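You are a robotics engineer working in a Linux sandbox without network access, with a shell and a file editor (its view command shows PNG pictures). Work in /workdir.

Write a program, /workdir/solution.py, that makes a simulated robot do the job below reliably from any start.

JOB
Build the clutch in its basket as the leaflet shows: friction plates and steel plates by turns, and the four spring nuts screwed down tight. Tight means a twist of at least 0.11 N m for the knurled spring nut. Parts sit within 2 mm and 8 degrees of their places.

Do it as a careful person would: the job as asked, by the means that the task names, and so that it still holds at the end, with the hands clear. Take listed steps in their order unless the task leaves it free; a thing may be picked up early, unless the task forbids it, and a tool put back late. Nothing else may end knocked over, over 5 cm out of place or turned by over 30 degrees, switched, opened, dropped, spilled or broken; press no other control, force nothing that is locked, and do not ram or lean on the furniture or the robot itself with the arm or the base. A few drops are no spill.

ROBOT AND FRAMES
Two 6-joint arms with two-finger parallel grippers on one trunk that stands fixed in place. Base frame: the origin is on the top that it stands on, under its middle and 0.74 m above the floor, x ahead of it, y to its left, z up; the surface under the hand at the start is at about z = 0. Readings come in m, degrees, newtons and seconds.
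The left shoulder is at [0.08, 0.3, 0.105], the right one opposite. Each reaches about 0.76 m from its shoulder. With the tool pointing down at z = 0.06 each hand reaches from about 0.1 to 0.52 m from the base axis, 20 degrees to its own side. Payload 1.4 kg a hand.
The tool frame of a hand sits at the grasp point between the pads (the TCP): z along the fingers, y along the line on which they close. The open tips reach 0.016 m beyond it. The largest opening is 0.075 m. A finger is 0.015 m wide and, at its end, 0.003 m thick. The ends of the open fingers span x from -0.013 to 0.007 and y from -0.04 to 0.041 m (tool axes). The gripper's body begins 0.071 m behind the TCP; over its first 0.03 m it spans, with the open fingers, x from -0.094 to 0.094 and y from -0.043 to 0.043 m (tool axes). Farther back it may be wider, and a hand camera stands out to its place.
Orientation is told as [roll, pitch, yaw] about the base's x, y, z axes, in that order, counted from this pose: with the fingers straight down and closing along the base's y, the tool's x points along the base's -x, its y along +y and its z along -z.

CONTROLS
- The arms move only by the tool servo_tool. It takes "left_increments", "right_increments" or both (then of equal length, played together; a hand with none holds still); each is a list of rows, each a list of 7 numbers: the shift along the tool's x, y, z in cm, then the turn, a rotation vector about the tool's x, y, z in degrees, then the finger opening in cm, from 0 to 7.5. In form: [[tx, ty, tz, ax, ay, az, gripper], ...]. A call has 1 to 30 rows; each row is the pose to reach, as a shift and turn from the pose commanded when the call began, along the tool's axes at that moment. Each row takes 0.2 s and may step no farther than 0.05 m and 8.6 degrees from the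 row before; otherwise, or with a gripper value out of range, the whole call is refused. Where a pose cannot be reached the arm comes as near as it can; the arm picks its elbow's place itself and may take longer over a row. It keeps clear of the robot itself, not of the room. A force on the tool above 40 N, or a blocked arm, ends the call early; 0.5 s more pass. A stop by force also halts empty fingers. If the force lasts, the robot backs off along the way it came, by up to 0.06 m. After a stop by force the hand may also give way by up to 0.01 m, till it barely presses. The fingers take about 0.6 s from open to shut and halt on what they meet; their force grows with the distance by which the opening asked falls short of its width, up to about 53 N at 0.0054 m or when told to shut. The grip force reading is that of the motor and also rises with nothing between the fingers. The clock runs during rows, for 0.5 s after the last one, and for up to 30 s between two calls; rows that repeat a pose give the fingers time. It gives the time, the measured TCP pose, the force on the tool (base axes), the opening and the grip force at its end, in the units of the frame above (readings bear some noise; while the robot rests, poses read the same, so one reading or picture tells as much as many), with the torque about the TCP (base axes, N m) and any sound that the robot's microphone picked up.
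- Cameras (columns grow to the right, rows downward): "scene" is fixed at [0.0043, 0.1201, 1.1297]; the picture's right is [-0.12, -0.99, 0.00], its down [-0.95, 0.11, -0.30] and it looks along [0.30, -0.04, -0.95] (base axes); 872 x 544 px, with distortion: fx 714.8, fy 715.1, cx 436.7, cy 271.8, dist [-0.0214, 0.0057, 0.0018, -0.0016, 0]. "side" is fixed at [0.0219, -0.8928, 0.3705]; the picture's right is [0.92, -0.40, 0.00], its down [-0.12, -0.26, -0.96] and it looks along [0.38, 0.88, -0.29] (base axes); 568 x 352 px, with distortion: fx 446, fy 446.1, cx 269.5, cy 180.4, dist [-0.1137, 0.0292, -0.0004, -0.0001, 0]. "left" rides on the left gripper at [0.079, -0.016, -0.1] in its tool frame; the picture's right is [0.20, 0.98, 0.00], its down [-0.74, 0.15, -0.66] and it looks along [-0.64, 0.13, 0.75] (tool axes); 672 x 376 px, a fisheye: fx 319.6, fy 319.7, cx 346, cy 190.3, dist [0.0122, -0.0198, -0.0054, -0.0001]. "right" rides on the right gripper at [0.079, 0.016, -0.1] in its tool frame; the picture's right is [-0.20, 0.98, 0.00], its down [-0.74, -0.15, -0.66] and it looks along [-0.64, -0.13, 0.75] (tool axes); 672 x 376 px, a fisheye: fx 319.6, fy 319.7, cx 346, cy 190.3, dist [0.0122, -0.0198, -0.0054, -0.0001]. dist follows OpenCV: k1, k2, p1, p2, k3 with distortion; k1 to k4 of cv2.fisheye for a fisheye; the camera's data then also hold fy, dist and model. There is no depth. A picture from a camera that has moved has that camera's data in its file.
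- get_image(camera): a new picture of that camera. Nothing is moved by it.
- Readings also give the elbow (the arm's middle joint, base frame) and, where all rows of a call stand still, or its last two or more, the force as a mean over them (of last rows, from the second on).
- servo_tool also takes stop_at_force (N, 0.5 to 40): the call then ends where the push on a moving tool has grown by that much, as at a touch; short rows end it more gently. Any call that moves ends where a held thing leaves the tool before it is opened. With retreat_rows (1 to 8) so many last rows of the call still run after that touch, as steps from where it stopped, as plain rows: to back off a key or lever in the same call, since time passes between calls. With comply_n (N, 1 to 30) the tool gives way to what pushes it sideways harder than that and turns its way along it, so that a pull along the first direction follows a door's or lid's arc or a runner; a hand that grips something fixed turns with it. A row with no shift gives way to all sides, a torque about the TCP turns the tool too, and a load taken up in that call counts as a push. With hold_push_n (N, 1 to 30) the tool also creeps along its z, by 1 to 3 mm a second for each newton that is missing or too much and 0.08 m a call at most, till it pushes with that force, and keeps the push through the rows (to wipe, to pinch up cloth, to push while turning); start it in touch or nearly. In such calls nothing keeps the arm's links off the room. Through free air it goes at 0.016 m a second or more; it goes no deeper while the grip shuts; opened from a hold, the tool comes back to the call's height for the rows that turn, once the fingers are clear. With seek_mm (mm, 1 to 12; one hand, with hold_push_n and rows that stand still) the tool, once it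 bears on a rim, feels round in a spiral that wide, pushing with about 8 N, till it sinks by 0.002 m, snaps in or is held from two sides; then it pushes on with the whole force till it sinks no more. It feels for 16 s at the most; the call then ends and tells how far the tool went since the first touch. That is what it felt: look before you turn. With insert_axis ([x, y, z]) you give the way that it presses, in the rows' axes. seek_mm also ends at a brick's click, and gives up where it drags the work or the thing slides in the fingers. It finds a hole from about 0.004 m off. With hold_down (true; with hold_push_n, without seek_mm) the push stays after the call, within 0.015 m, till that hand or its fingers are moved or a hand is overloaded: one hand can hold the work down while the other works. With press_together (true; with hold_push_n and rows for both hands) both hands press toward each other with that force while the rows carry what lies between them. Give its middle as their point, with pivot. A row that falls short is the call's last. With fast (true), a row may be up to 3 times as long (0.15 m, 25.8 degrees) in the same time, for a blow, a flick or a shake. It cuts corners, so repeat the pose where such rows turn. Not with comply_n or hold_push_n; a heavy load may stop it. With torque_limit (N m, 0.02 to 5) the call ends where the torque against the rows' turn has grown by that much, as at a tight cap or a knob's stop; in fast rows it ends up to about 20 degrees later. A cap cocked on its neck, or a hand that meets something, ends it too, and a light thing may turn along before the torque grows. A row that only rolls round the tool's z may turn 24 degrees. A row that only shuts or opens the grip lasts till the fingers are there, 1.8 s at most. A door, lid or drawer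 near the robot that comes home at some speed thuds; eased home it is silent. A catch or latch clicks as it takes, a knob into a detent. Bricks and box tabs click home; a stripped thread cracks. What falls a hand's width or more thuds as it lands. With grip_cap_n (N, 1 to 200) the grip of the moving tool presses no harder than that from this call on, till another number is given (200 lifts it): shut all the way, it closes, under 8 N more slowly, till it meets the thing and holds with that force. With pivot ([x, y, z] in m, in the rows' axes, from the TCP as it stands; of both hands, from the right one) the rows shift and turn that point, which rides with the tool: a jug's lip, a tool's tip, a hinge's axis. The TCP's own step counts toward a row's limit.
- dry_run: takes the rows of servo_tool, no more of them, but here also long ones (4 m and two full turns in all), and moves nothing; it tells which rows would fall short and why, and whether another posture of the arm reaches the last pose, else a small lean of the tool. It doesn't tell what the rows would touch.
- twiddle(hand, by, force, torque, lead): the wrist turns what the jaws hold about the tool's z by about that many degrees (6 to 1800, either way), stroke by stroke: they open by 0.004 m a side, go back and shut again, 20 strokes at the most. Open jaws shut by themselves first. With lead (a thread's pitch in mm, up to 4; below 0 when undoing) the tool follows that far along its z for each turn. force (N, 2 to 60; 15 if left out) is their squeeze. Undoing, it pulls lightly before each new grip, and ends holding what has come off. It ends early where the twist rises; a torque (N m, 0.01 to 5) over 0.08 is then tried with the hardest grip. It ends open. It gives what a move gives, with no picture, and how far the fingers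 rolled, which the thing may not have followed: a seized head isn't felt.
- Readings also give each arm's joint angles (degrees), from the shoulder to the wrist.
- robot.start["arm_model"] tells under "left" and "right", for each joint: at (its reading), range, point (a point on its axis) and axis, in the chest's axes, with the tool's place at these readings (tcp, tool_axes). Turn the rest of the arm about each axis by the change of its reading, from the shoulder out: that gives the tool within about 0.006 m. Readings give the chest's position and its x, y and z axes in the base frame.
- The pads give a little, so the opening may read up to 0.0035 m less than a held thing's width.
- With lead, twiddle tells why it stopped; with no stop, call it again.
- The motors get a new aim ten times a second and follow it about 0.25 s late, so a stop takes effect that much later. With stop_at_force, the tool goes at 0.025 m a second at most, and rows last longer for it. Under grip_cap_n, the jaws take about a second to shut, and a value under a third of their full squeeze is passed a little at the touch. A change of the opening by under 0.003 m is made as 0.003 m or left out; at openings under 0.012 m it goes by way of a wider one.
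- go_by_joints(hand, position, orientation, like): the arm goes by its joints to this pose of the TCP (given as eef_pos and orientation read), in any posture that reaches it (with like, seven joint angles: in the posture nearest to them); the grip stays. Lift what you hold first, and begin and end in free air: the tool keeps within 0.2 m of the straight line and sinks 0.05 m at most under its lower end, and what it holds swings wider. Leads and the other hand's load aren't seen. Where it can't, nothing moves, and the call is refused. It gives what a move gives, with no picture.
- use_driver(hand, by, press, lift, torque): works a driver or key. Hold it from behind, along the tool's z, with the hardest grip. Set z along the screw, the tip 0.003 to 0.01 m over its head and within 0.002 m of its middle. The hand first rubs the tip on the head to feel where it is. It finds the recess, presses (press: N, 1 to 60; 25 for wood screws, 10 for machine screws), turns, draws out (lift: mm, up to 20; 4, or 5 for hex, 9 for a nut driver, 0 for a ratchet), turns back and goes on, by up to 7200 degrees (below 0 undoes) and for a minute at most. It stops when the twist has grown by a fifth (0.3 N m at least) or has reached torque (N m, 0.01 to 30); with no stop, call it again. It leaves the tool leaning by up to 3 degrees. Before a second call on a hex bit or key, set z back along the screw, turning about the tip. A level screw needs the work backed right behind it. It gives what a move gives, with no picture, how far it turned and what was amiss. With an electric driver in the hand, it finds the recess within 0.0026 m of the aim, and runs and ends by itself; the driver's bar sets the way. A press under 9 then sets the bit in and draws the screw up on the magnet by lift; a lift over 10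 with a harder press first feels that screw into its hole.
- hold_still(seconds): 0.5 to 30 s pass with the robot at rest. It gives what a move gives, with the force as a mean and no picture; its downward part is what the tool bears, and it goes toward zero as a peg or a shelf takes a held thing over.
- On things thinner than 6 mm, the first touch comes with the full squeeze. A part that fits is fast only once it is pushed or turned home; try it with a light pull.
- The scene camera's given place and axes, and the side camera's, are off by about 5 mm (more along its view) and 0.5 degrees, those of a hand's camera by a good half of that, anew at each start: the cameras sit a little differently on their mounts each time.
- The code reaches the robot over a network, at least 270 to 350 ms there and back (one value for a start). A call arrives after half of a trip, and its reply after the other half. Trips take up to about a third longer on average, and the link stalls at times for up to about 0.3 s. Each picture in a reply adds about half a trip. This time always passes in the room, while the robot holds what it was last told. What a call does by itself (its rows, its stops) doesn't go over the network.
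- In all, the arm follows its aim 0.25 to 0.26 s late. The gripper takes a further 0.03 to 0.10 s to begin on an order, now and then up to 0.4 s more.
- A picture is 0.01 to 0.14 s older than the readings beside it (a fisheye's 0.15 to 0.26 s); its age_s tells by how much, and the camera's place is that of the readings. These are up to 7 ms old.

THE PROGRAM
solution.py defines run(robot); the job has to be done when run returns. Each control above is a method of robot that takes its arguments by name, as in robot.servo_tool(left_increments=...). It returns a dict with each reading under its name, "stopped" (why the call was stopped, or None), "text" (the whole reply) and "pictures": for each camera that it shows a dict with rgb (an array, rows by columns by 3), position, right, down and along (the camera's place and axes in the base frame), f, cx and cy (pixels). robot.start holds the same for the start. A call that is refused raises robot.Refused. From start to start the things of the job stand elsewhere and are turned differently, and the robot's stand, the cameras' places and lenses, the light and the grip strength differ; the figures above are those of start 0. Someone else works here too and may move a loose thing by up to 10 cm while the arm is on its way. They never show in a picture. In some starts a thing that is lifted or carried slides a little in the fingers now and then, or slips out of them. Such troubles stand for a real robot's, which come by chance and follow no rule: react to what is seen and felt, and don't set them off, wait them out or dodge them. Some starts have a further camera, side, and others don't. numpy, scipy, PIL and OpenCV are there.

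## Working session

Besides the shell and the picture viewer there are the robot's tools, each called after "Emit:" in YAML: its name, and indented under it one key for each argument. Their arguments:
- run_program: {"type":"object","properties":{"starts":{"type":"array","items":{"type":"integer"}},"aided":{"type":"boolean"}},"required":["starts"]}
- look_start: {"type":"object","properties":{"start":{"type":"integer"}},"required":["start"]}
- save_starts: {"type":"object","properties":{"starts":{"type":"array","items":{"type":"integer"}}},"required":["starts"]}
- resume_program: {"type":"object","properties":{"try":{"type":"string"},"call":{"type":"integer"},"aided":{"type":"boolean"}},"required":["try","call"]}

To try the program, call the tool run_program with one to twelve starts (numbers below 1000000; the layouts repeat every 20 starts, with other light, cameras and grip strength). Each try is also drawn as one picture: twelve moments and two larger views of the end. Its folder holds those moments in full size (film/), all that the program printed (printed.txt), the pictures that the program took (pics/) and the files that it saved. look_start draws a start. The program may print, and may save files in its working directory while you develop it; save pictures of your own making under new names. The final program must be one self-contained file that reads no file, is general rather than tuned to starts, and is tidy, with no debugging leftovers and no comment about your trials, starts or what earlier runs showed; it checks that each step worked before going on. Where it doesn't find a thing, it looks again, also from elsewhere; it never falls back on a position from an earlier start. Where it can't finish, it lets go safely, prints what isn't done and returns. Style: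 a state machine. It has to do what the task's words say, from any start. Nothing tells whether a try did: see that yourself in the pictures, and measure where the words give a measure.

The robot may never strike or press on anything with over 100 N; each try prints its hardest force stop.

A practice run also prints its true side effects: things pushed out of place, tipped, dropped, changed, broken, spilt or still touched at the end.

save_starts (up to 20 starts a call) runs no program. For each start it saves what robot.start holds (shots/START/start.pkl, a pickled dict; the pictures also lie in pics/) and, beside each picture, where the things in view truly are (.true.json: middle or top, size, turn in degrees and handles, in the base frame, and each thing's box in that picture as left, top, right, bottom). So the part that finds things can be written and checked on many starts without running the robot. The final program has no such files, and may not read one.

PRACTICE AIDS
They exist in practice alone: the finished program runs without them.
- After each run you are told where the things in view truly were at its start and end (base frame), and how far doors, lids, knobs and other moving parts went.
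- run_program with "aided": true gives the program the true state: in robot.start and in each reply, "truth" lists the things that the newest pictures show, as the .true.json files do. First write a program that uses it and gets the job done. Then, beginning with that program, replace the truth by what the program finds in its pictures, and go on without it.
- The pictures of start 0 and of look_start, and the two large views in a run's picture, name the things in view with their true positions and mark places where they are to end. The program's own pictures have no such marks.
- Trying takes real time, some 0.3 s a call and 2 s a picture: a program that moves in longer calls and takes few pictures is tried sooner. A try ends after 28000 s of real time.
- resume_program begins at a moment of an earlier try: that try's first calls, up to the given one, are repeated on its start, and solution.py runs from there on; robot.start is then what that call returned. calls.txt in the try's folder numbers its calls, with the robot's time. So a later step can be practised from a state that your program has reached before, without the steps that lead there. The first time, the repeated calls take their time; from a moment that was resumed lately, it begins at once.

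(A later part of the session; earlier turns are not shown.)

```bash
cd /workdir; cat src/f_calib.py src/g_world.py src/h_scene.py src/i_close.py
```

```text
from d_hand import *
from e_arm import *


# ---------------------------------------------------------------- pictures from the hands

ERROR_SPREAD = np.r_[[8] * 3, [0.015] * 3, [0.05] * 6, [0.012] * 6, [1.5] * 3, [2.5] * 3, [0.004] * 3]
LOOSE = np.r_[[10.0] * 3, [0.1] * 3]


def take_view(arm, picture):
    view = View(picture)
    view.arm, view.q, view.width = arm, arm.q, arm.width
    place_view(view)
    return view


def place_view(view):
    view.pose = view.arm.pose(view.q) @ view.arm.eye()
    view.directions = None
    cover_hand(view, view.arm.eye(), view.width)


def whitener(information, floor):
    """Scales a twist's residual by how well a fit knows it."""
    covariance = np.linalg.inv(information + 1e-3 * np.diag(LOOSE ** -2)) + np.diag(np.square(floor))
    return np.linalg.inv(np.linalg.cholesky(covariance))
from f_calib import *


# ---------------------------------------------------------------- the things on the bench

class Kind:
    """period: the turn that leaves it the same, 0 if round; rest: its origin's height when it stands."""

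    def __init__(self, name, shape, colour=None, count=1, period=360, rest=0.0):
        self.name, self.shape, self.colour, self.count = name, shape, colour, count
        self.period, self.rest = period * DEG, rest
        rims = [(around(tube[3], 0, 12 if tube[3] < 20 else 24) + tube[:2], z) for tube in shape.tubes for z in tube[4:6]]
        hull = [np.insert(rim, 2, z, 1) for rim, z in rims]
        signs = np.stack(np.meshgrid(*[(-1, 1)] * 3), -1).reshape(-1, 3)
        self.hull = np.vstack(hull + [middle + half * signs for middle, half in shape.blocks])
        self.size = norm(self.hull).max()
        self.radius = norm(self.hull[:, :2]).max()


BASKET = Kind("basket", basket_shape(), "grey", period=180)
HUB = Kind("hub", hub_shape(), "grey", period=90)
FRICTION = Kind("friction plate", friction_shape(), "brown", 4, 60)
STEEL = Kind("steel plate", steel_shape(), "grey", 3, 30)
PRESSURE = Kind("pressure plate", pressure_shape(), "red", period=90)
SPACER = Kind("spacer", bush_shape(9.6, 16, 4), "brass", 1, 0, 4)
BEARING = Kind("bearing", bush_shape(3.85, 12.9, 6, (6.4, 10.3)), "grey", 1, 0, 6)
PIN = Kind("pin", pin_shape(), "grey", 1, 0, 13)
SPRING = Kind("spring", bush_shape(5.85, 8, 11.25, rounded=1.2), "blue", 4, 0, 11.1)
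NUT = Kind("nut", bush_shape(3.15, 9.8, 6, sunk=1.0), "brass", 4, 0, 6)
LEAFLET = Kind("leaflet", leaflet_shape())
TRAYS = {side: Kind("tray", tray_shape(side)) for side in (1, -1)}
FITTINGS = {side: Kind("fittings", fittings_shape(side)) for side in (1, -1)}
LARGE, SMALL = (HUB, PRESSURE, FRICTION, STEEL), (SPRING, SPACER, NUT, BEARING, PIN)


class Thing:
    """close: a hand's camera has measured it; seen: where the scene camera last had it."""

    def __init__(self, kind, pose):
        self.kind, self.pose = kind, pose
        self.close, self.seen = False, pose[:3, 3]

    @property
    def at(self):
        return self.pose[:3, 3]

    def distance(self, points):
        if self.kind in SMALL and not self.close:
            return np.maximum(norm((points - self.at)[..., :2]) - self.kind.size, points[..., 2] - TRAY_TOP - 2 * self.kind.size)
        return self.kind.shape.distance((points - self.at) @ self.pose[:3, :3])

    def bounds(self):
        if self.kind in SMALL:
            return self.at - 2 * self.kind.size, self.at + 2 * self.kind.size
        hull = carry(self.pose, self.kind.hull)
        return hull.min(0) - 1, hull.max(0) + 1


def gaps(things, points, reach, slack=0.0):
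    """The least distance of each set of points from the bench and from each thing, up to reach."""
    found = [(points[..., 2] - slack).min(-1)]
    slack = np.broadcast_to(slack, points.shape[:-1])
    first, last = points.reshape(-1, 3).min(0), points.reshape(-1, 3).max(0)
    for thing in things:
        low, high = thing.bounds() + np.array([[-1], [1]]) * (reach + slack.max())
        if (low < last).all() and (high > first).all():
            near = ((points > low) & (points < high)).all(-1)
            distances = np.full(near.shape, float(reach))
            distances[near] = thing.distance(points[near]) - slack[near]
            found.append(distances.min(-1))
    return np.minimum(found, reach)


def stands(arms):
    """The arms' feet and the camera's pole."""
    s = Shape()
    for arm in arms:
        s.tube(0, 50, 0, 400, arm.chain.base[:2])
        s.block((*arm.chain.base[:2], 0), (38, 103, 6))
    s.tube(0, 54, 0, 20)
    s.tube(0, 36, 0, 700)
    return Thing(Kind("stand", s), level())


def hiders(things):
    return [(thing.kind.shape, thing.pose) for thing in things]
from g_world import *


# ---------------------------------------------------------------- searching the scene camera's picture

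CELL = 2.0
FIELD = np.stack(np.meshgrid(np.arange(0, 780, CELL), np.arange(-640, 640, CELL), 15, indexing="ij"), -1)[:, :, 0]
BANDS = {  # colour, inner and outer radius, weight
    BASKET: [("grey", 0, 74, 0.7), ("blue", 66, 100, 2.0), ("grey", 110, 122, -0.5)],
    HUB: [("grey", 0, 51, 1.0), ("grey", 58, 68, -0.7)],
    PRESSURE: [("red", 0, 51, 1.0), ("red", 58, 66, -0.7)],
    FRICTION: [("brown", 43, 53, 1.0), ("brown", 30, 39, -0.7), ("brown", 57, 64, -0.7)],
    STEEL: [("grey", 43, 52, 1.0), ("grey", 0, 34, -0.8), ("grey", 57, 63, -0.5)]}
FLAT = np.array([8, 8, 0.5, 0.005, 0.005, 0.1])  # how far a level thing may stray in a fit


class Scene:
    """A picture of the whole bench; what has been found in it is struck out."""

    def __init__(self, picture, correction, arms):
        self.view = View(picture)
        self.view.pose = self.view.pose @ correction
        self.grid = self.view.pixels(FIELD).astype(np.float32)
        self.open = np.zeros(self.view.free.shape, np.uint8)
        cv2.fillPoly(self.open, [self.grid[[15, 15, -15, -15], [0, -1, -1, 0]].astype(np.int32)], 1)
        ball = np.array([[x, y, z] for x in (-1, 1) for y in (-1, 1) for z in (-1, 1)])
        for arm in arms:
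            tool, joints, _ = arm.chain.pose(arm.q, axes=True)
            self.strike(joints[0] + ball * [40, 105, 0] - joints[0, 2] * Z)
            links = [joints[0] * [1, 1, 0], *joints[1:5]]
            for a, b in zip(links, links[1:]):
                self.strike(np.vstack([a + ball * [42, 42, 25], b + ball * [42, 42, 25]]))
            self.strike(carry(tool, np.vstack(hand_points(arm.width))))
        self.strike(np.vstack([np.c_[around(58, 0, 12), np.full(12, z)] for z in (0, 25)]))

    def realigned(self, seen, true):
        """The change of the camera's pose that shows the true places where things were seen."""
        pixels, change, spread = self.view.pixels(np.array(seen)), np.zeros(6), np.r_[[8] * 3, [0.012] * 3]
        for attempt in range(8):
            trials = self.view.pose @ from_twist(change + np.vstack([np.zeros(6), np.diag(spread) * 1e-3]))
            misses = (self.view.lens(carry(inv(trials), np.array(true))) - pixels).reshape(7, -1) / 0.6
            slope = (misses[1:] - misses[0]) * 1e3
            weighed = slope / (1 + misses[0] ** 2 / 9 * (attempt > 0))
            change -= spread * np.linalg.solve(weighed @ slope.T + np.eye(6), weighed @ misses[0] + change / spread)
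        return from_twist(change)

    def strike(self, points, grow=1):
        hull = cv2.convexHull(self.view.pixels(points).round().astype(np.int32))
        cv2.fillConvexPoly(self.open, hull, 0)
        cv2.polylines(self.open, [hull], True, 0, grow)

    def strike_thing(self, thing):
        if thing.kind in (FRICTION, STEEL):
            rim = self.view.pixels(carry(thing.pose, np.c_[around(48, 0, 36), np.ones(36)]))
            cv2.polylines(self.open, [rim.round().astype(np.int32)], True, 0, 15)
            for tab in around(57, 0, 6) if thing.kind is FRICTION else []:
                self.strike(carry(thing.pose, np.c_[tab + around(8, 0, 8), np.ones(8)]))
        else:
            self.strike(carry(thing.pose, thing.kind.hull[:8] if thing.kind is LEAFLET else thing.kind.hull), 3)

    def plan(self, colour, struck=True):
        """A colour's map, seen from straight above."""
        return cv2.remap(self.view.colour(colour) * (self.open if struck else 1), self.grid, None, cv2.INTER_LINEAR)

    def match(self, kind, guesses, radius, spread=FLAT, others=()):
        fits = [fit(kind.shape, T, [self.view], spread, (3, 2, 2, 1.5, 1.5), others)
                for T in scan(kind.shape, guesses, self.view, radius, 2, others)]
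        return max(fits, key=lambda found: found.score, default=Fit(guesses[0]))

    def leaflet(self):
        grey, best = self.plan("grey", False), (-np.inf,)
        ahead, aside = np.mgrid[-30:31, -125:126] * CELL
        for yaw in np.arange(-20, 21, 4) * DEG:
            x, y = ahead * np.cos(yaw) + aside * np.sin(yaw), aside * np.cos(yaw) - ahead * np.sin(yaw)
            depth = np.minimum(x, 208 + 0.15 * x - np.abs(y))
            bands = [(low < depth) & (depth < low + 12) for low in (0, -12)]
            scores = cv2.filter2D(grey, -1, bands[0] / bands[0].sum() - bands[1] / bands[1].sum())
            best = max(best, (scores.max(), yaw, scores.argmax()))
        foot = self.view.ground(self.grid.reshape(-1, 2)[best[2]], 0)[0]
        guesses = [level(*foot, best[1] + turn * DEG) @ frame(about(Y, LEAFLET_LEAN)) for turn in (-2, 0, 2)]
        return Thing(LEAFLET, self.match(LEAFLET, guesses, 8, [5, 8, 3, 0.01, 0.08, 0.03]).pose) if best[0] > 0.4 else None

    def large(self, kind, count):
        """The best matches for a large part, by colour first and then by its edges."""
        radii, scores = norm(np.moveaxis(np.mgrid[-62:63, -62:63], 0, -1)) * CELL, 0
        for colour, inner, outer, weight in BANDS[kind]:
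            band = (inner <= radii) & (radii < outer)
            scores = scores + cv2.filter2D(self.plan(colour), -1, band * weight / band.sum())
        found = []
        while len(found) < count and scores.max() > 0.45:
            index = np.unravel_index(scores.argmax(), scores.shape)
            scores[norm(FIELD - FIELD[index]) < 30] = 0
            base = RAIL_TOP * (kind not in (BASKET, HUB))
            x, y, _ = self.view.ground(self.grid[index], base + kind.hull[:, 2].max() / 5)[0]
            guesses = level(x, y, base, np.arange(0, kind.period, 6 * DEG))
            best = self.match(kind, guesses, 8, LOOSE * [1, 1, 0.1, 1, 1, 1] if kind is PRESSURE else FLAT)
            found.append(Thing(kind, best.pose))
            self.strike_thing(found[-1])
        return found

    def tray(self, side, plates):
        """A tray's pose, from the square that its plates lie on and then from its own edges."""
        cells = np.c_[around(PITCH / 2 ** 0.5, 45, 4), np.zeros(4)]
        spots = np.array([plate.at * [1, 1, 0] for plate in plates])
        poses = np.array([level(*spot, yaw) @ level(*-cell)
                          for spot in spots for cell in cells for yaw in np.arange(-30, 30) * DEG])
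        misses = spots[:, None] - carry(poses, cells)[:, None]
        best = (np.minimum(norm(misses).min(2), 15) ** 2).sum(1).argmin()
        return shifted(poses[best], misses[best][norm(misses[best]) < 15].mean(0))

    def small(self, kind, count):
        """Blobs of a small part's colour, the likeliest in size first."""
        share = self.view.colour(kind.colour) * self.open
        if kind.colour == "grey":
            share = share * (cv2.dilate(self.view.colour("blue") * self.open, np.ones((5, 5))) < 0.8)
        ranked = []
        for contour in cv2.findContours((share > 0.5).astype(np.uint8), cv2.RETR_EXTERNAL, cv2.CHAIN_APPROX_NONE)[0]:
            rim = self.view.ground(contour[:, 0], TRAY_TOP + 5)
            middle, sides, _ = cv2.minAreaRect(rim[:, :2].astype(np.float32))
            miss = abs(min(sides) + 1 - 2 * kind.radius) + max(0, max(sides) - 2 * kind.size)
            if miss < 7 and len(contour) >= 8:
                ranked.append((miss + max(0, abs(middle[1]) - 450) / 10, middle, rim))
        found = []
        for miss, middle, rim in sorted(ranked, key=lambda item: item[0])[:count]:
            self.strike(rim, 3)
            found.append(Thing(kind, level(*middle, TRAY_TOP + 5)))
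        return found
from h_scene import *


# ---------------------------------------------------------------- measuring with a hand's camera

GOOD = 0.4  # the score of a fit that can be trusted
FLIP = frame(about(X, np.pi))
SPIRAL = np.arange(90) + 0.5
AXES = about(Z, SPIRAL * 2.39996)[..., 0] * np.sqrt(1 - (1 - SPIRAL / 45) ** 2)[:, None] + Z * (1 - SPIRAL / 45)[:, None]


def in_sight(thing, view, share=0.4):
    return (norm(thing.at - view.pose[:3, 3]) < 290
            and len(view.outline(thing.kind.shape, thing.pose)[0]) > share * len(thing.kind.shape.points))


def measure_large(kind, guess, view, radius, rises=(0,), turns=(0,), tilts=(0,), others=(), spread=LOOSE):
    """The best fit of a large part near a guessed pose."""
    leans = [frame(about(axis, tilt * DEG)) for tilt in tilts for axis in np.c_[around(1, 0, 6), np.zeros(6)][:6 if tilt else 1]]
    guesses = [shifted(guess, Z * rise) @ lean @ level(yaw=turn * DEG) for rise in rises for turn in turns for lean in leans]
    fits = [fit(kind.shape, T, [view], spread, others=others) for T in scan(kind.shape, guesses, view, radius, 1.5, others)]
    best = max(fits, key=lambda found: found.score, default=Fit(guess))
    return fit(kind.shape, best.pose, [view], spread, (3, 2, 1.5), others)


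def find_blob(kind, near, view, things, reach):
    """The outline of the patch of a small part's colour that lies nearest to a point."""
    mask = (view.colour(kind.colour) > 0.5).astype(np.uint8)
    if kind.colour == "grey":
        mask[cv2.dilate(view.colour("blue"), np.ones((7, 7))) > 0.8] = 0
    centre, scale = view.pixels(near), view.focal[0] / norm(near - view.pose[:3, 3])
    close = np.hypot(columns - centre[0], rows - centre[1]) < (reach + 2 * kind.size) * scale
    mask[rows[~close], columns[~close]] = 0
    if close.any() and kind.colour != "brass":
        pixels = np.c_[columns[close], rows[close]]
        heights = np.arange(TRAY_TOP + 12, -1, -3) if kind.colour == "blue" else np.arange(70, -1, -2)
        points = np.array([view.ground(pixels, z) for z in heights])
        for thing in things:
            if kind.colour == "grey" and thing.kind in (BASKET, LEAFLET, *LARGE) and norm(thing.at - near) < thing.kind.size + 70:
                column, row = pixels[(thing.distance(points) < 1.5).any(0)].T
                mask[row, column] = 0
    mask = cv2.morphologyEx(mask, cv2.MORPH_CLOSE, np.ones((3, 3)))
    mask = cv2.morphologyEx(mask, cv2.MORPH_OPEN, np.ones((3, 3)))
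    best = (reach, None)
    for contour in cv2.findContours(mask, cv2.RETR_EXTERNAL, cv2.CHAIN_APPROX_NONE)[0]:
        hull = cv2.convexHull(contour)
        size = np.sqrt(cv2.contourArea(hull) / np.pi) / scale / kind.radius
        if 0.6 < size < 1.9:
            best = min(best, (norm(centroid(hull) - centre) / scale, hull), key=lambda item: item[0])
    return best[1]


def centroid(hull):
    moments = cv2.moments(hull.astype(np.float32))
    return np.array([moments["m10"], moments["m01"]]) / (moments["m00"] + 1e-9)


def overlap(kind, T, view, blob):
    """How well a pose's silhouette covers a blob; bright steel mirrors the wood, so its blob is smaller."""
    hull = cv2.convexHull(view.pixels(carry(T, kind.hull)).astype(np.float32))
    common = cv2.intersectConvexConvex(hull, blob.astype(np.float32))[0]
    spare = (cv2.contourArea(hull) - common) * (0.25 if kind.colour == "grey" else 1)
    return common / (cv2.contourArea(blob) + spare)


def fuse(fits, floor):
    """The mean of several fits of a round part, each weighed by what it knows."""
    first, normal, pull = fits[0].pose, 0, 0
    for found in fits:
        turn = np.kron(np.eye(2), first[:3, :3].T @ found.pose[:3, :3])
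        scale = whitener(found.information, floor) @ turn.T
        relative = inv(first) @ found.pose
        normal = normal + scale.T @ scale
        pull = pull + scale.T @ scale @ to_twist(frame(tipped(relative[:3, 2]), relative[:3, 3]))
    return first @ from_twist(np.linalg.solve(normal, pull))


def measure_small(kind, near, views, things, reach=22):
    """A small part's pose, however it lies, from pictures taken from different sides."""
    others = hiders(thing for thing in things if thing.kind in (BASKET, *LARGE) and norm(thing.at - near) < 150)
    blobs = [(view, find_blob(kind, near, view, things, reach)) for view in views]
    blobs = [(view, blob) for view, blob in blobs if blob is not None]
    if len(blobs) < 2:
        return Fit(level(*near))
    normal, pull = np.eye(3) / 100, near / 100
    for view, blob in blobs:
        across = np.eye(3) - np.outer(*[view.rays(centroid(blob))[0]] * 2)
        normal, pull = normal + across, pull + across @ view.pose[:3, 3]
    middle = np.linalg.solve(normal, pull)
    axes = np.vstack([Z, np.c_[around(1, 0, 24), np.zeros(24)][:24 if kind is PIN else 12], AXES[:90 if kind is PIN else 45]])
    rated = []
    for axis in axes:
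        T = frame(tipped(axis), middle)
        poses = [(scan(kind.shape, [T], view, 4, 1, others) or [T])[0] for view, _ in blobs]
        rated.append((sum(overlap(kind, pose, view, blob) + view.likeness(kind.shape, pose, others)
                          for pose, (view, blob) in zip(poses, blobs)), poses))
    best = Fit(level(*near))
    for _, poses in rated[:1] + sorted(rated[1:], key=lambda item: -item[0])[:5]:
        for lean in (0.15, 0.02):
            fits = [fit(kind.shape, pose, [view], [3, 3, 3, lean, lean, 0.01], (3, 2, 2, 1.5), others)
                    for pose, (view, _) in zip(poses, blobs)]
            if any(found.information is None for found in fits):
                break
            T = fuse(fits, [0.7] * 3 + [0.03] * 3)
            poses = [frame(T[:3, :3], found.pose[:3, 3]) for found in fits]
        else:
            score = np.mean([found.score * overlap(kind, found.pose, view, blob) ** 0.7 for found, (view, blob) in zip(fits, blobs)])
            best = max(best, Fit(T, score + 0.03 * (abs(wrap(tilt_of(T), 90 * DEG)) < 8 * DEG)), key=lambda found: found.score)
    return best


def resting(kind, T, trays):
    """Sets a measured small part down on the surface under it, squarely if it stands or lies."""
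    axis = T[:3, 2] * (-1 if kind is not PIN and T[2, 2] < 0 else 1)
    tilt, heading = np.arccos(np.clip(axis[2], -1, 1)), np.arctan2(axis[1], axis[0])
    if abs(wrap(tilt, 90 * DEG)) < 8 * DEG:
        tilt -= wrap(tilt, 90 * DEG)
    T = level(*T[:3, 3], heading) @ frame(about(Y, tilt))
    lowest = carry(T, kind.hull)[:, 2].min()
    on_tray = min(tray.distance(T[:3, 3] * [1, 1, 0]) for tray in trays)
    floors = [z for z, there in ((0, on_tray > -8), (TRAY_TOP, on_tray < 6)) if there]
    rise = min((z - lowest for z in floors), key=abs)
    return shifted(T, Z * rise * (abs(rise) < 5.5))
```

```bash
cd /workdir; cat src/i_learn.py src/j_plan.py src/k_clutch.py
```

```text
from i_close import *


# ---------------------------------------------------------------- learning the arms' errors

class Calibration:
    """Finds both arms' errors from how level things of known height look from many postures."""

    def __init__(self, arms):
        self.arms = arms
        self.sightings = {arm: [] for arm in arms}
        self.mounts = {}
        self.places = {}

    def fit_mount(self, arm, views):
        """Where the camera sits, from the outline of the fingers at several openings."""
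        T, prior = inv(arm.mount), np.diag(ERROR_SPREAD[21:] ** -2)
        outlines = [finger_outline(view.width, arm.mount[1, 3]) for view in views]
        for reach in (18, 14, 10, 8, 6, 5, 4, 3, 2, 2, 1.5):
            found = []
            for view, outline in zip(views, outlines):
                pixels, normals, slope = view.normals(view.pose @ T, outline.points, outline.tangents)
                found.append((slope, *view.nearest_edges(pixels, normals, reach)))
            slope, offset, strength = map(np.concatenate, zip(*found))
            strayed, change = to_twist(arm.mount @ T), np.zeros(6)
            for _ in range(4):
                weighed = slope.T * strength / (1 + ((offset - slope @ change) / (0.3 * reach)) ** 2)
                change = np.linalg.solve(weighed @ slope + prior, weighed @ offset - prior @ strayed)
            T = T @ from_twist(change)
        self.mounts[arm] = inv(T), whitener(weighed @ slope / 4, [0.15] * 3 + [0.002] * 3)
        arm.errors[21:] = to_twist(inv(T @ arm.mount))
        return np.mean(strength * np.exp(-(offset - slope @ change) ** 2 / 0.8))

    def study(self, view, things):
        """Measures those of the things that a picture shows, and brings the errors and the things up to date."""
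        place_view(view)
        sightings = self.sightings[view.arm]
        known = {sighting[0] for sighting in sightings}
        for thing in things:
            if in_sight(thing, view):
                search = (15,) if thing in known and len(sightings) >= 4 else (36, (-8, 0, 8), (-3, 0, 3))
                found = measure_large(thing.kind, thing.pose, view, *search)
                if found.score > GOOD:
                    z = RAIL_TOP * (thing.kind in (FRICTION, STEEL))
                    self.places.setdefault(thing, np.array([*found.pose[:2, 3], z, yaw_of(found.pose)]))
                    sightings.append((thing, view.q, inv(view.pose) @ found.pose,
                                      whitener(found.information, [0.3] * 3 + [0.002] * 3)))
        self.solve(2)
        for thing in self.places:
            thing.pose = self.place(thing)

    def place(self, key):
        return level(*self.places[key])

    def solve(self, rounds=4):
        keys = list(self.places)
        size = 27 * len(self.arms) + 3 * len(keys)
        nudge = np.r_[ERROR_SPREAD, 5, 5, 0.05] * 1e-3
        trials = np.vstack([np.zeros(30), np.diag(nudge)])[:, None]
        for _ in range(rounds):
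            normal, pull = np.eye(size) * 1e-6, np.zeros(size)

            def take(columns, values):
                slope = ((values[1:len(columns) + 1] - values[0]) / nudge[:len(columns), None]).T
                weight = 1 / (1 + values[0] @ values[0] / 12)
                normal[np.ix_(columns, columns)] += weight * slope.T @ slope
                pull[columns] -= weight * slope.T @ values[0]

            for number, arm in enumerate(self.arms):
                own = np.arange(27) + 27 * number
                errors = arm.errors + trials[..., :27]
                normal[own, own] += ERROR_SPREAD ** -2
                pull[own] -= arm.errors * ERROR_SPREAD ** -2
                if arm in self.mounts:
                    eye, scale = self.mounts[arm]
                    take(own, to_twist(eye @ inv(arm.eye(errors[:, 0]))) @ scale.T)
                if self.sightings[arm]:
                    names, q, seen, scales = zip(*self.sightings[arm])
                    places = np.array([self.places[name] for name in names]) + np.insert(trials[..., 27:], 2, 0, -1)
                    cameras = arm.pose(np.array(q), errors) @ arm.eye(errors)
                    misses = to_twist(inv(cameras @ np.array(seen)) @ level(*np.moveaxis(places, -1, 0)))
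                    for k, name in enumerate(names):
                        take(np.r_[own, size - 3 * (len(keys) - keys.index(name)) + np.arange(3)], misses[:, k] @ scales[k].T)
            change = np.linalg.solve(normal, pull)
            for number, arm in enumerate(self.arms):
                arm.errors = arm.errors + change[27 * number:][:27]
            for key, step in zip(keys, change[27 * len(self.arms):].reshape(-1, 3)):
                self.places[key] = self.places[key] + np.insert(step, 2, 0)
from i_learn import *


# ---------------------------------------------------------------- choosing a grasp

NUT_OPENING = 26.5


def side_grips(kind, width, low, high, tilts, places=(level(),), step=2.0, extra=0.0):
    """Ways to pinch a part across the y axis of each place, on the line from low to high along its z.

    Each is the tool's pose in the part's frame, the part's width there, and a cost.
    """
    grips, line = [], np.linspace(low, high, 17)[:, None] * Z
    offsets = np.stack(np.meshgrid(np.arange(-4, 5, 2), 0, np.arange(TIP - 13.5, TIP + 7, step)), -1).reshape(-1, 3)
    fingers = np.vstack([hand_points(width)[0], hand_points(width + 6)[0]])
    for tilt in tilts:
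        tools = frame(about(Y, tilt * DEG) @ DOWN, Z * (low + high) / 2) @ frame(p=-offsets)
        x, _, z = np.moveaxis(carry(inv(tools), line), -1, 0)
        inside = np.minimum.reduce([TIP + 1 - z, FINGER_BACK - x, 0.72 * (x - np.interp(-z, -FINGER[:, 0], FINGER[:, 1]))])
        hold = np.clip(inside / 3.5, 0, 1).mean(1) * (high - low) / min(high - low, 10)
        costs = 2.5 * np.maximum(1 - hold, 0) + 0.02 * np.abs(offsets[:, 0]) + 0.01 * np.abs(offsets[:, 2] - 9) + extra
        for place in places:
            good = (hold > 0.33) & (kind.shape.distance(carry(place @ tools, fingers)).min(1) > -0.9)
            grips += [(place @ tool, width, cost) for tool, cost in zip(tools[good], costs[good])]
    return grips


def rim_grips(kind, inner, outer, thick, turn, extra=0.0):
    places = [level(yaw=turn * DEG) @ level((inner + outer) / 2, yaw=side * np.pi / 2) for side in (1, -1)]
    return [grip for grip in side_grips(kind, outer - inner, 0, thick, range(-20, 21, 10), places, 1.0, extra)
            if carry(grip[0], Z[None] * TIP)[0, 2] > -4.5]


def round_grips(kind, low, high, step=2.0):
    return side_grips(kind, 2 * kind.radius, low, high, range(-90, 91, 10), step=step)


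def end_grips(kind):
    across = frame(np.array([Y, Z, X]).T)
    return side_grips(kind, 2 * kind.hull[:, 2].max(), -kind.radius + 1, kind.radius - 1, [0], [across, FLIP @ across], extra=0.5)


def all_grips():
    return {
        SPACER: round_grips(SPACER, -4, 4, 1.0),
        HUB: side_grips(HUB, 68, 38, 56, range(-30, 31, 10), [level(yaw=45 * DEG)], 4.0),
        FRICTION: rim_grips(FRICTION, 41.9, 60, 3, 0) + rim_grips(FRICTION, 41.9, 53.3, 3, 30, 0.5),
        STEEL: rim_grips(STEEL, 38.35, 53, 2, 0),
        PRESSURE: side_grips(PRESSURE, 35.2, 10, 24, range(-30, 31, 10), level(yaw=np.arange(0, 90, 15) * DEG), 3.0),
        BEARING: round_grips(BEARING, -6, 6),
        PIN: round_grips(PIN, 0, 11),
        SPRING: round_grips(SPRING, -10, 10) + end_grips(SPRING),
        NUT: round_grips(NUT, -6, 6) + end_grips(NUT)}


def turns_of(kind):
    return level(yaw=np.arange(0, 2 * np.pi - 0.01, kind.period or 15 * DEG))


def hand_cloud(*widths):
    """Points on the hand at these openings, and the further room that each point needs."""
    fingers = np.vstack([hand_points(width)[0] for width in widths])
    body = hand_points(widths[0])[1]
    return np.vstack([fingers, body]), np.r_[np.zeros(len(fingers)), np.full(len(body), 6.0)]


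def awkwardness(arm, tools, steepest):
    """The cost of poses for their lean and for the arm's posture; infinite where it cannot take them."""
    lean = np.arccos(np.clip(-tools[..., 2, 2], -1, 1)) / DEG
    costs = np.full(lean.shape, np.inf)
    tried = lean < steepest
    if tried.any():
        poses = tools[tried]
        camera = (poses @ arm.mount)[:, :3, 3]
        wrist = poses[:, :3, 3] - poses[:, :3, :3] @ arm.chain.hand
        room = np.minimum(norm((camera - arm.chain.base)[:, :2]) - np.interp(camera[:, 2], [100, 160], [165, 125]),
                          norm((wrist - arm.chain.base)[:, :2]) - 135)
        costs[tried] = (lean[tried] / 38) ** 2 + arm.strain(poses) + np.where(room > 0, np.maximum(25 - room, 0) / 50, np.inf)
    return costs


def crowding(things, tools, widths, least, ample):
    """The cost of poses for what is near the hand; infinite where less than the least room is left."""
    points, slack = hand_cloud(*widths)
    room = gaps(things, carry(tools, points) + 1.5 * Z, ample, slack)
    return np.where(room.min(0) > least, (((ample - room) / (ample - least)) ** 2).sum(0), np.inf)


class Move:
    """A part's way in one grasp: pick and goal are its poses, grip is the tool's pose in its frame."""

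    def __init__(self, cost, arm=None, pick=None, grip=None, width=None, gap=None, goal=None):
        self.cost, self.arm, self.pick, self.grip, self.width, self.gap, self.goal = cost, arm, pick, grip, width, gap, goal


def plan_move(arms, thing, grips, things, goals, goal_costs, hover, steepest, banned=(), swing=0.0):
    """The cheapest grasp that suits both where the part is and one of its goal poses, with room to swing it there."""
    picks = thing.pose @ turns_of(thing.kind)
    if thing.kind in SMALL and thing.kind is not PIN:
        picks = np.concatenate([picks, picks @ FLIP])
    tools, widths, own = map(np.array, zip(*grips))
    options = []
    for arm in arms:
        taking = awkwardness(arm, picks @ tools[:, None], 50) + own[:, None]
        for tool in banned:
            apart = to_twist(inv(tool) @ picks @ tools[:, None])
            taking += 1.5 * ((norm(apart[..., :3]) < 15) & (norm(apart[..., 3:]) < 25 * DEG))
        usable = np.isfinite(taking).any(1)
        giving = awkwardness(arm, goals @ tools[usable, None], steepest) + goal_costs
        options += [(take.min() + give.min(), arm, k, take, give) for k, take, give in zip(np.flatnonzero(usable), taking[usable], giving)]
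    best = Move(np.inf)
    for bound, arm, k, take, give in sorted(options, key=lambda option: option[0]):
        if bound >= best.cost:
            break
        choices = []
        for gap, extra in ((min(6, (OPEN - widths[k]) / 2), 0), (3, 0.6)):
            tried = np.flatnonzero(take + give.min() + extra < best.cost)
            if len(tried):
                costs = take[tried] + extra + crowding(things, picks[tried] @ tools[k], (widths[k] + 2 * gap, widths[k]), 1.8, 4.5)
                choices.append((costs.min(), gap, tried[costs.argmin()]))
        cost, gap, pick = min(choices)
        tried = np.flatnonzero(give + cost < best.cost)
        if len(tried):
            placed = goals[tried] @ tools[k]
            raised = shifted(placed, np.maximum(hover - goals[tried, 2, 3], 0)[:, None] * Z)
            costs = cost + give[tried] + arm.strain(raised) + crowding(things, placed, (widths[k] + 4, widths[k]), 0.6, 2.5)
            costs += np.minimum(arm.strain(goals[tried] @ level(yaw=-swing) @ tools[k]), 2) * (swing > 0)
            if costs.min() < best.cost:
                best = Move(costs.min(), arm, picks[pick], tools[k], widths[k], gap, goals[tried[costs.argmin()]])
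    return best


def stroke_room(arm, centre, grip, things, sweep=150):
    """For each turn of a nut's pose in steps of 5 degrees clockwise, how many more steps the hand can give it."""
    tools = centre @ level(yaw=-np.arange(0, 360, 5) * DEG) @ grip
    free = np.isfinite(awkwardness(arm, tools, 50) + crowding(things, tools, (NUT_OPENING,), -0.5, 1))
    ahead = (np.arange(72)[:, None] + np.arange(sweep // 5 + 1)) % 72
    return np.cumprod(free[ahead], 1).sum(1) - 1, awkwardness(arm, tools, 50)[ahead]


def plan_stroke(arm, centre, things):
    """The grip on a nut from which the hand can turn it farthest, and the angles of that stroke."""
    options = []
    for tilt in (0, -10, 10, -20, 20):
        grip = frame(about(Y, tilt * DEG) @ DOWN) @ frame(p=[0, 0, 3.5 - TIP])
        room, costs = stroke_room(arm, centre, grip, things)
        first = np.argmax(room - np.minimum(costs, 1).mean(1))
        options.append((room[first] - 0.4 * abs(tilt), level(yaw=-5 * first * DEG) @ grip, room[first]))
    _, grip, room = max(options, key=lambda option: option[0])
    return grip, -np.arange(room + 1) * 5 * DEG
from i_close import *


# ---------------------------------------------------------------- the clutch

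THREAD = 6.0  # how far over its seat a nut rests on the stud before it is screwed down


class Step:
    """A part and its seat on the basket. entry: the height over the seat at which it starts to engage;
    drops: the heights over the seat at which it may be let go; tolerance: how well it must be lined up."""

    def __init__(self, kind, seat, entry, drops, drop_cost, tolerance):
        self.kind, self.seat, self.entry = kind, seat, entry
        self.drops, self.drop_cost, self.tolerance = np.array(drops, float), drop_cost, tolerance
        self.rides = kind not in (SPACER, FRICTION)


def leaflet_steps():
    steps = [Step(SPACER, level(z=36), 37, [1, 8, 15, 22, 28], 0.03, 1.2),
             Step(HUB, level(z=40), 30, [1, 6], 0.2, 1.0)]
    height = 44.5
    for kind in (FRICTION, STEEL) * 3 + (FRICTION,):
        steps.append(Step(kind, level(z=height), 70 - height, np.arange(66, 76) - height, 0.2, 0.7))
        height += 3 if kind is FRICTION else 2
    steps += [Step(PRESSURE, level(z=62.8), 41, [1, 6, 10, 14, 18, 22], 0.06, 1.0),
              Step(BEARING, level(z=86.8), 6, [0.5, 2], 0.3, 0.8),
              Step(PIN, level(z=92.8), 13, [0.5, 3, 6], 0.15, 0.6)]
    steps += [Step(SPRING, level(*post, 82), 33, [1, 6, 11, 16], 0.05, 1.0) for post in POSTS]
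    return steps + [Step(NUT, level(*post, 101), 9, [THREAD], 0, 0.7) for post in POSTS]


STEPS = leaflet_steps()


class Clutch:
    """What is built so far. The hub, with all that rides on it, turns freely about the shaft by twist."""

    def __init__(self, basket):
        self.basket, self.parts, self.twist = basket, [], 0.0

    @property
    def step(self):
        return STEPS[len(self.parts)]

    def seat(self, step):
        return self.basket.pose @ level(yaw=self.twist * step.rides) @ step.seat

    def turn_to(self, twist):
        self.twist = twist
        for part, step in zip(self.parts, STEPS):
            part.pose, part.close = self.seat(step), True

    def add(self, part):
        self.parts.append(part)
        self.turn_to(self.twist)

    def hiders(self, offset):
        return [(part.kind.shape, offset @ part.pose) for part in [self.basket] + self.parts]

    def register(self, view, load=()):
        """Finds the basket and the hub's twist in a picture; gives what takes their poses to the hand's frame."""
        found = measure_large(BASKET, self.basket.pose, view, 9, (-4, 0, 4), others=hiders(self.parts) + list(load))
        if found.score < 0.3:
            raise Trouble("the basket is not to be made out")
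        offset, rotor = found.pose @ inv(self.basket.pose), Shape()
        for step in STEPS[1:len(self.parts)]:
            if step.rides:
                rotor.join(step.kind.shape, step.seat[:3, 3])
        if not len(rotor.points):
            return offset
        others = self.hiders(offset)[:1] + list(load)
        guesses = found.pose @ level(yaw=self.twist + np.arange(-24, 25, 2) * DEG)
        guess = max(guesses, key=lambda T: view.likeness(rotor, T, others))
        turned = fit(rotor, guess, [view], [0.1, 0.1, 0.1, 0.001, 0.001, 0.05], (3, 2, 1.5, 1.5), others)
        if turned.score > 0.3 and turned.count > 40:
            self.turn_to(yaw_of(inv(found.pose) @ turned.pose))
        return offset

    def find_due(self, view):
        """Looks for the part that is due at and over its seat; gives the seat and the fit, in the hand's frame."""
        kind = self.step.kind
        offset = self.register(view, [(kind.shape, self.seat(self.step))] if kind in (HUB, FRICTION, STEEL) else [])
        seat, others = offset @ self.seat(self.step), self.hiders(offset)
        if kind in LARGE:
            return seat, measure_large(kind, seat, view, 3, range(0, 21, 4), (0,), (0, 7), others, [3, 3, 3, 0.05, 0.05, 0.05])
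        fits = [fit(kind.shape, seat @ level(z=rise), [view], [0.3, 0.3, 3, 0.02, 0.02, 0.001], (3, 2, 2, 1.5), others)
                for rise in range(0, 13, 2)]
        return seat, max(fits, key=lambda found: found.score)
```

```bash
cd /workdir; cat src/k_hand.py
```

```text
from j_plan import *
from k_clutch import *


# ---------------------------------------------------------------- an arm at work

STANCES = np.array(np.meshgrid([0, 12, 25, 38], [-20, 0, 20], np.arange(-105, 106, 35), [170, 205, 250])).reshape(4, -1)


class Hand(Arm):
    """An arm that finds its way among the things on the bench, looks at them and carries them."""

    def __init__(self, robot, side, things):
        super().__init__(robot, side)
        self.things = things
        self.load, self.held = None, None  # the part in the fingers, and its pose in the tool's frame
        self.margin = 35.0
        self.parked = self.calibrated = False

    def obstacles(self):
        return [thing for thing in self.things if thing is not self.load]

    def cloud(self):
        points = hand_cloud(max(self.width, self.grip))[0]
        return np.vstack([points, carry(self.held, self.load.kind.hull)]) if self.load else points

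    def go(self, path, **options):
        self.parked = False
        if not self.follow(path, **options):
            raise Trouble(f"the {self.side} arm stopped short: {self.reply['stopped'] or 'out of its reach'}")

    def straight(self, goal, **options):
        self.go(self.eased(between(self.pose(), goal, np.linspace(0.2, 1, 5))), **options)

    def arrive(self, goal, pace=0.2):
        """Goes straight to a pose, and makes up what it has fallen short by; gives what is left."""
        self.straight(goal, pace=pace, free=False)
        for _ in range(2):
            if norm(goal[:3, 3] - self.pose()[:3, 3]) > 1.3:
                self.straight(goal, pace=pace)
        return goal[:3, 3] - self.pose()[:3, 3]

    def travel(self, goal):
        """Goes to a pose in an arc over whatever is in between."""
        start = self.pose()
        way = to_twist(inv(start) @ goal)
        count = 4 + int(max(norm(way[:3]) / 15, norm(way[3:]) / (7 * DEG)))
        path = self.pose(np.linspace(self.q, self.joints(goal), count))
        out = (path[:, :3, 3] - self.chain.base) * [1, 1, 0]
        bulge = np.clip(215 - norm(out), 0, 8 * np.minimum(np.arange(count), np.arange(count)[::-1]))
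        path = shifted(path, unit(out) * bulge[:, None])
        lifts = np.arange(0, 190, 10.0)
        raised = self.eased(shifted(path[:, None], lifts[:, None] * Z))
        room = gaps(self.obstacles(), carry(raised, self.cloud()), self.margin + 6 * bool(self.load)).min(0)
        heights = path[:, 2, 3] + lifts[room.argmax(1)]
        heights = np.maximum.reduce([heights, np.r_[heights[1:], 0], np.r_[0, heights[:-1]]])
        for _ in range(count * count):
            heights[1:-1] = np.maximum(heights[1:-1], (heights[2:] + heights[:-2]) / 2)
        path[:, 2, 3] = heights
        path, pace = self.eased(path), 0.7 if self.load else 1.0
        if heights[0] > start[2, 3] + 8:
            self.straight(path[0], pace=pace, rest=0)
        if heights[-1] > goal[2, 3] + 8:
            self.go(path, pace=pace, rest=0)
            self.straight(goal, pace=0.5)
        else:
            self.go(np.concatenate([path[:-1], [goal]]), pace=pace)

    def facing(self, target, lean=0, sway=0, roll=0):
        heading = np.arctan2(*(target - self.chain.base)[1::-1])
        return about(Z, heading) @ about(Y, -lean * DEG) @ about(X, sway * DEG) @ about(Z, roll * DEG) @ DOWN

    def park(self):
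        if not self.parked:
            spot = np.array([20, self.sign * 540, 170.0])
            self.travel(self.eased(frame(self.facing(spot, 10), spot)))
            self.parked = True
        if not self.sure:
            self.rejoin()

    def snap(self):
        return take_view(self, self.robot.get_image(camera=self.side)["pictures"][self.side])

    def look(self, target, unlike=(), wish=None, farther=0):
        """Takes a picture of a point: steeply and from another side than the given views, or as wished."""
        lean, sway, roll, distance = STANCES
        R = self.facing(target, lean, sway, roll)
        sight = R @ unit(np.array([-0.45, 0.09 * self.sign, 0.89]))
        eyes = target - sight * (distance + farther)[:, None]
        poses = frame(R, eyes - R @ self.eye()[:3, 3])
        costs = 0.2 * awkwardness(self, poses, 50) + (distance - 170) / 60
        if wish is None:
            costs += (np.arccos(-sight[:, 2]) / (45 * DEG)) ** 2 + 0.15 * norm(self.joints(poses) - self.q) + np.abs(sway) / 80
        else:
            costs += np.abs(lean - wish[0]) / 15 + np.abs(roll - wish[1]) / 35 + np.abs(sway) / 10
        for view in unlike:
            costs += np.maximum(45 - np.arccos(np.clip(sight @ unit(target - view.pose[:3, 3]), -1, 1)) / DEG, 0) / 10
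        rays = target + (eyes - target)[:, None] * np.linspace(0.12, 0.8, 18)[:, None]
        tall = [thing for thing in self.things if thing.kind not in SMALL and norm((thing.at - target)[:2]) > 20]
        costs += 0.3 * (8 - gaps(tall, rays, 8).min(0))
        costs[gaps(self.obstacles(), carry(poses, self.cloud()), self.margin).min(0) < self.margin] = np.inf
        if not np.isfinite(costs.min()):
            raise Trouble(f"the {self.side} hand cannot look at {target.round()}")
        self.travel(poses[costs.argmin()])
        return self.snap()

    def settle(self, goal, point, tolerance):
        """Comes down to a pose, and again from above until this point of the tool is near enough its place."""
        for attempt in range(3):
            if attempt or self.pose()[2, 3] < goal[2, 3] + 4:
                self.straight(shifted(goal, 7 * Z), pace=0.25, rest=0)
            self.straight(goal, pace=0.12)
            miss = (carry(goal, point[None]) - carry(self.pose(), point[None]))[0]
            if norm(miss[:2]) < tolerance * (1 + 0.2 * attempt) and abs(miss[2]) < 2:
                return

    def squeeze(self, width):
        """Shuts the fingers gently on something this wide; tells whether they hold it."""
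        self.set_grip(width + 2, 2)
        self.set_grip(0, 4)
        return self.holds(width)

    def holds(self, width):
        return self.grip == 0 and -4.5 < self.width - width < 2

    def take(self, thing, pose):
        self.load, self.held, self.bare_sag = thing, inv(self.pose()) @ pose, self.sag

    def sink(self, goal, slack):
        """Lowers the load to a pose, feeling about if it stays too far above; tells whether it came near enough."""
        self.straight(goal, pace=0.07, free=False)
        angles = np.arange(0, 4 * np.pi, 0.5)
        for radius in (2, 4):
            if self.pose()[2, 3] > goal[2, 3] + slack:
                spiral = about(Z, angles)[..., 0] * radius * np.sin(angles / 4)[:, None]
                self.go(shifted(goal, np.vstack([spiral, 0 * Z])), pace=0.04, free=False)
        return self.pose()[2, 3] <= goal[2, 3] + slack

    def twist(self, centres, grip, torque):
        """Turns what the fingers hold through these poses; gives the pose reached and whether the torque stopped it."""
        stopped = not self.follow(shifted(centres @ grip, -1.5 * Z), free=False, torque_limit=torque)
        if stopped and "torque" not in (self.reply["stopped"] or ""):
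            raise Trouble(f"the {self.side} arm stopped short in a turn")
        reached = np.abs(yaw_of(inv(centres @ grip @ frame(DOWN)) @ self.pose() @ frame(DOWN))).argmin()
        self.straight(centres[reached] @ grip, free=False, rest=0)
        return reached, stopped

    def let_go(self, opening, clear=0.0):
        """Opens the fingers and draws them straight back, until their tips are over the given height."""
        self.set_grip(opening, 6)
        if self.load:
            self.load, self.sag = None, self.bare_sag
        tool = self.pose()
        back = max(25, (clear - carry(tool, Z[None] * TIP)[0, 2]) / max(-tool[2, 2], 0.5))
        self.straight(tool @ frame(p=-25 * Z), pace=0.25, rest=2 * (back == 25))
        if back > 25:
            self.straight(self.eased(shifted(tool @ frame(p=-25 * Z), (25 - back) * tool[2, 2] * Z)), pace=0.5)
```

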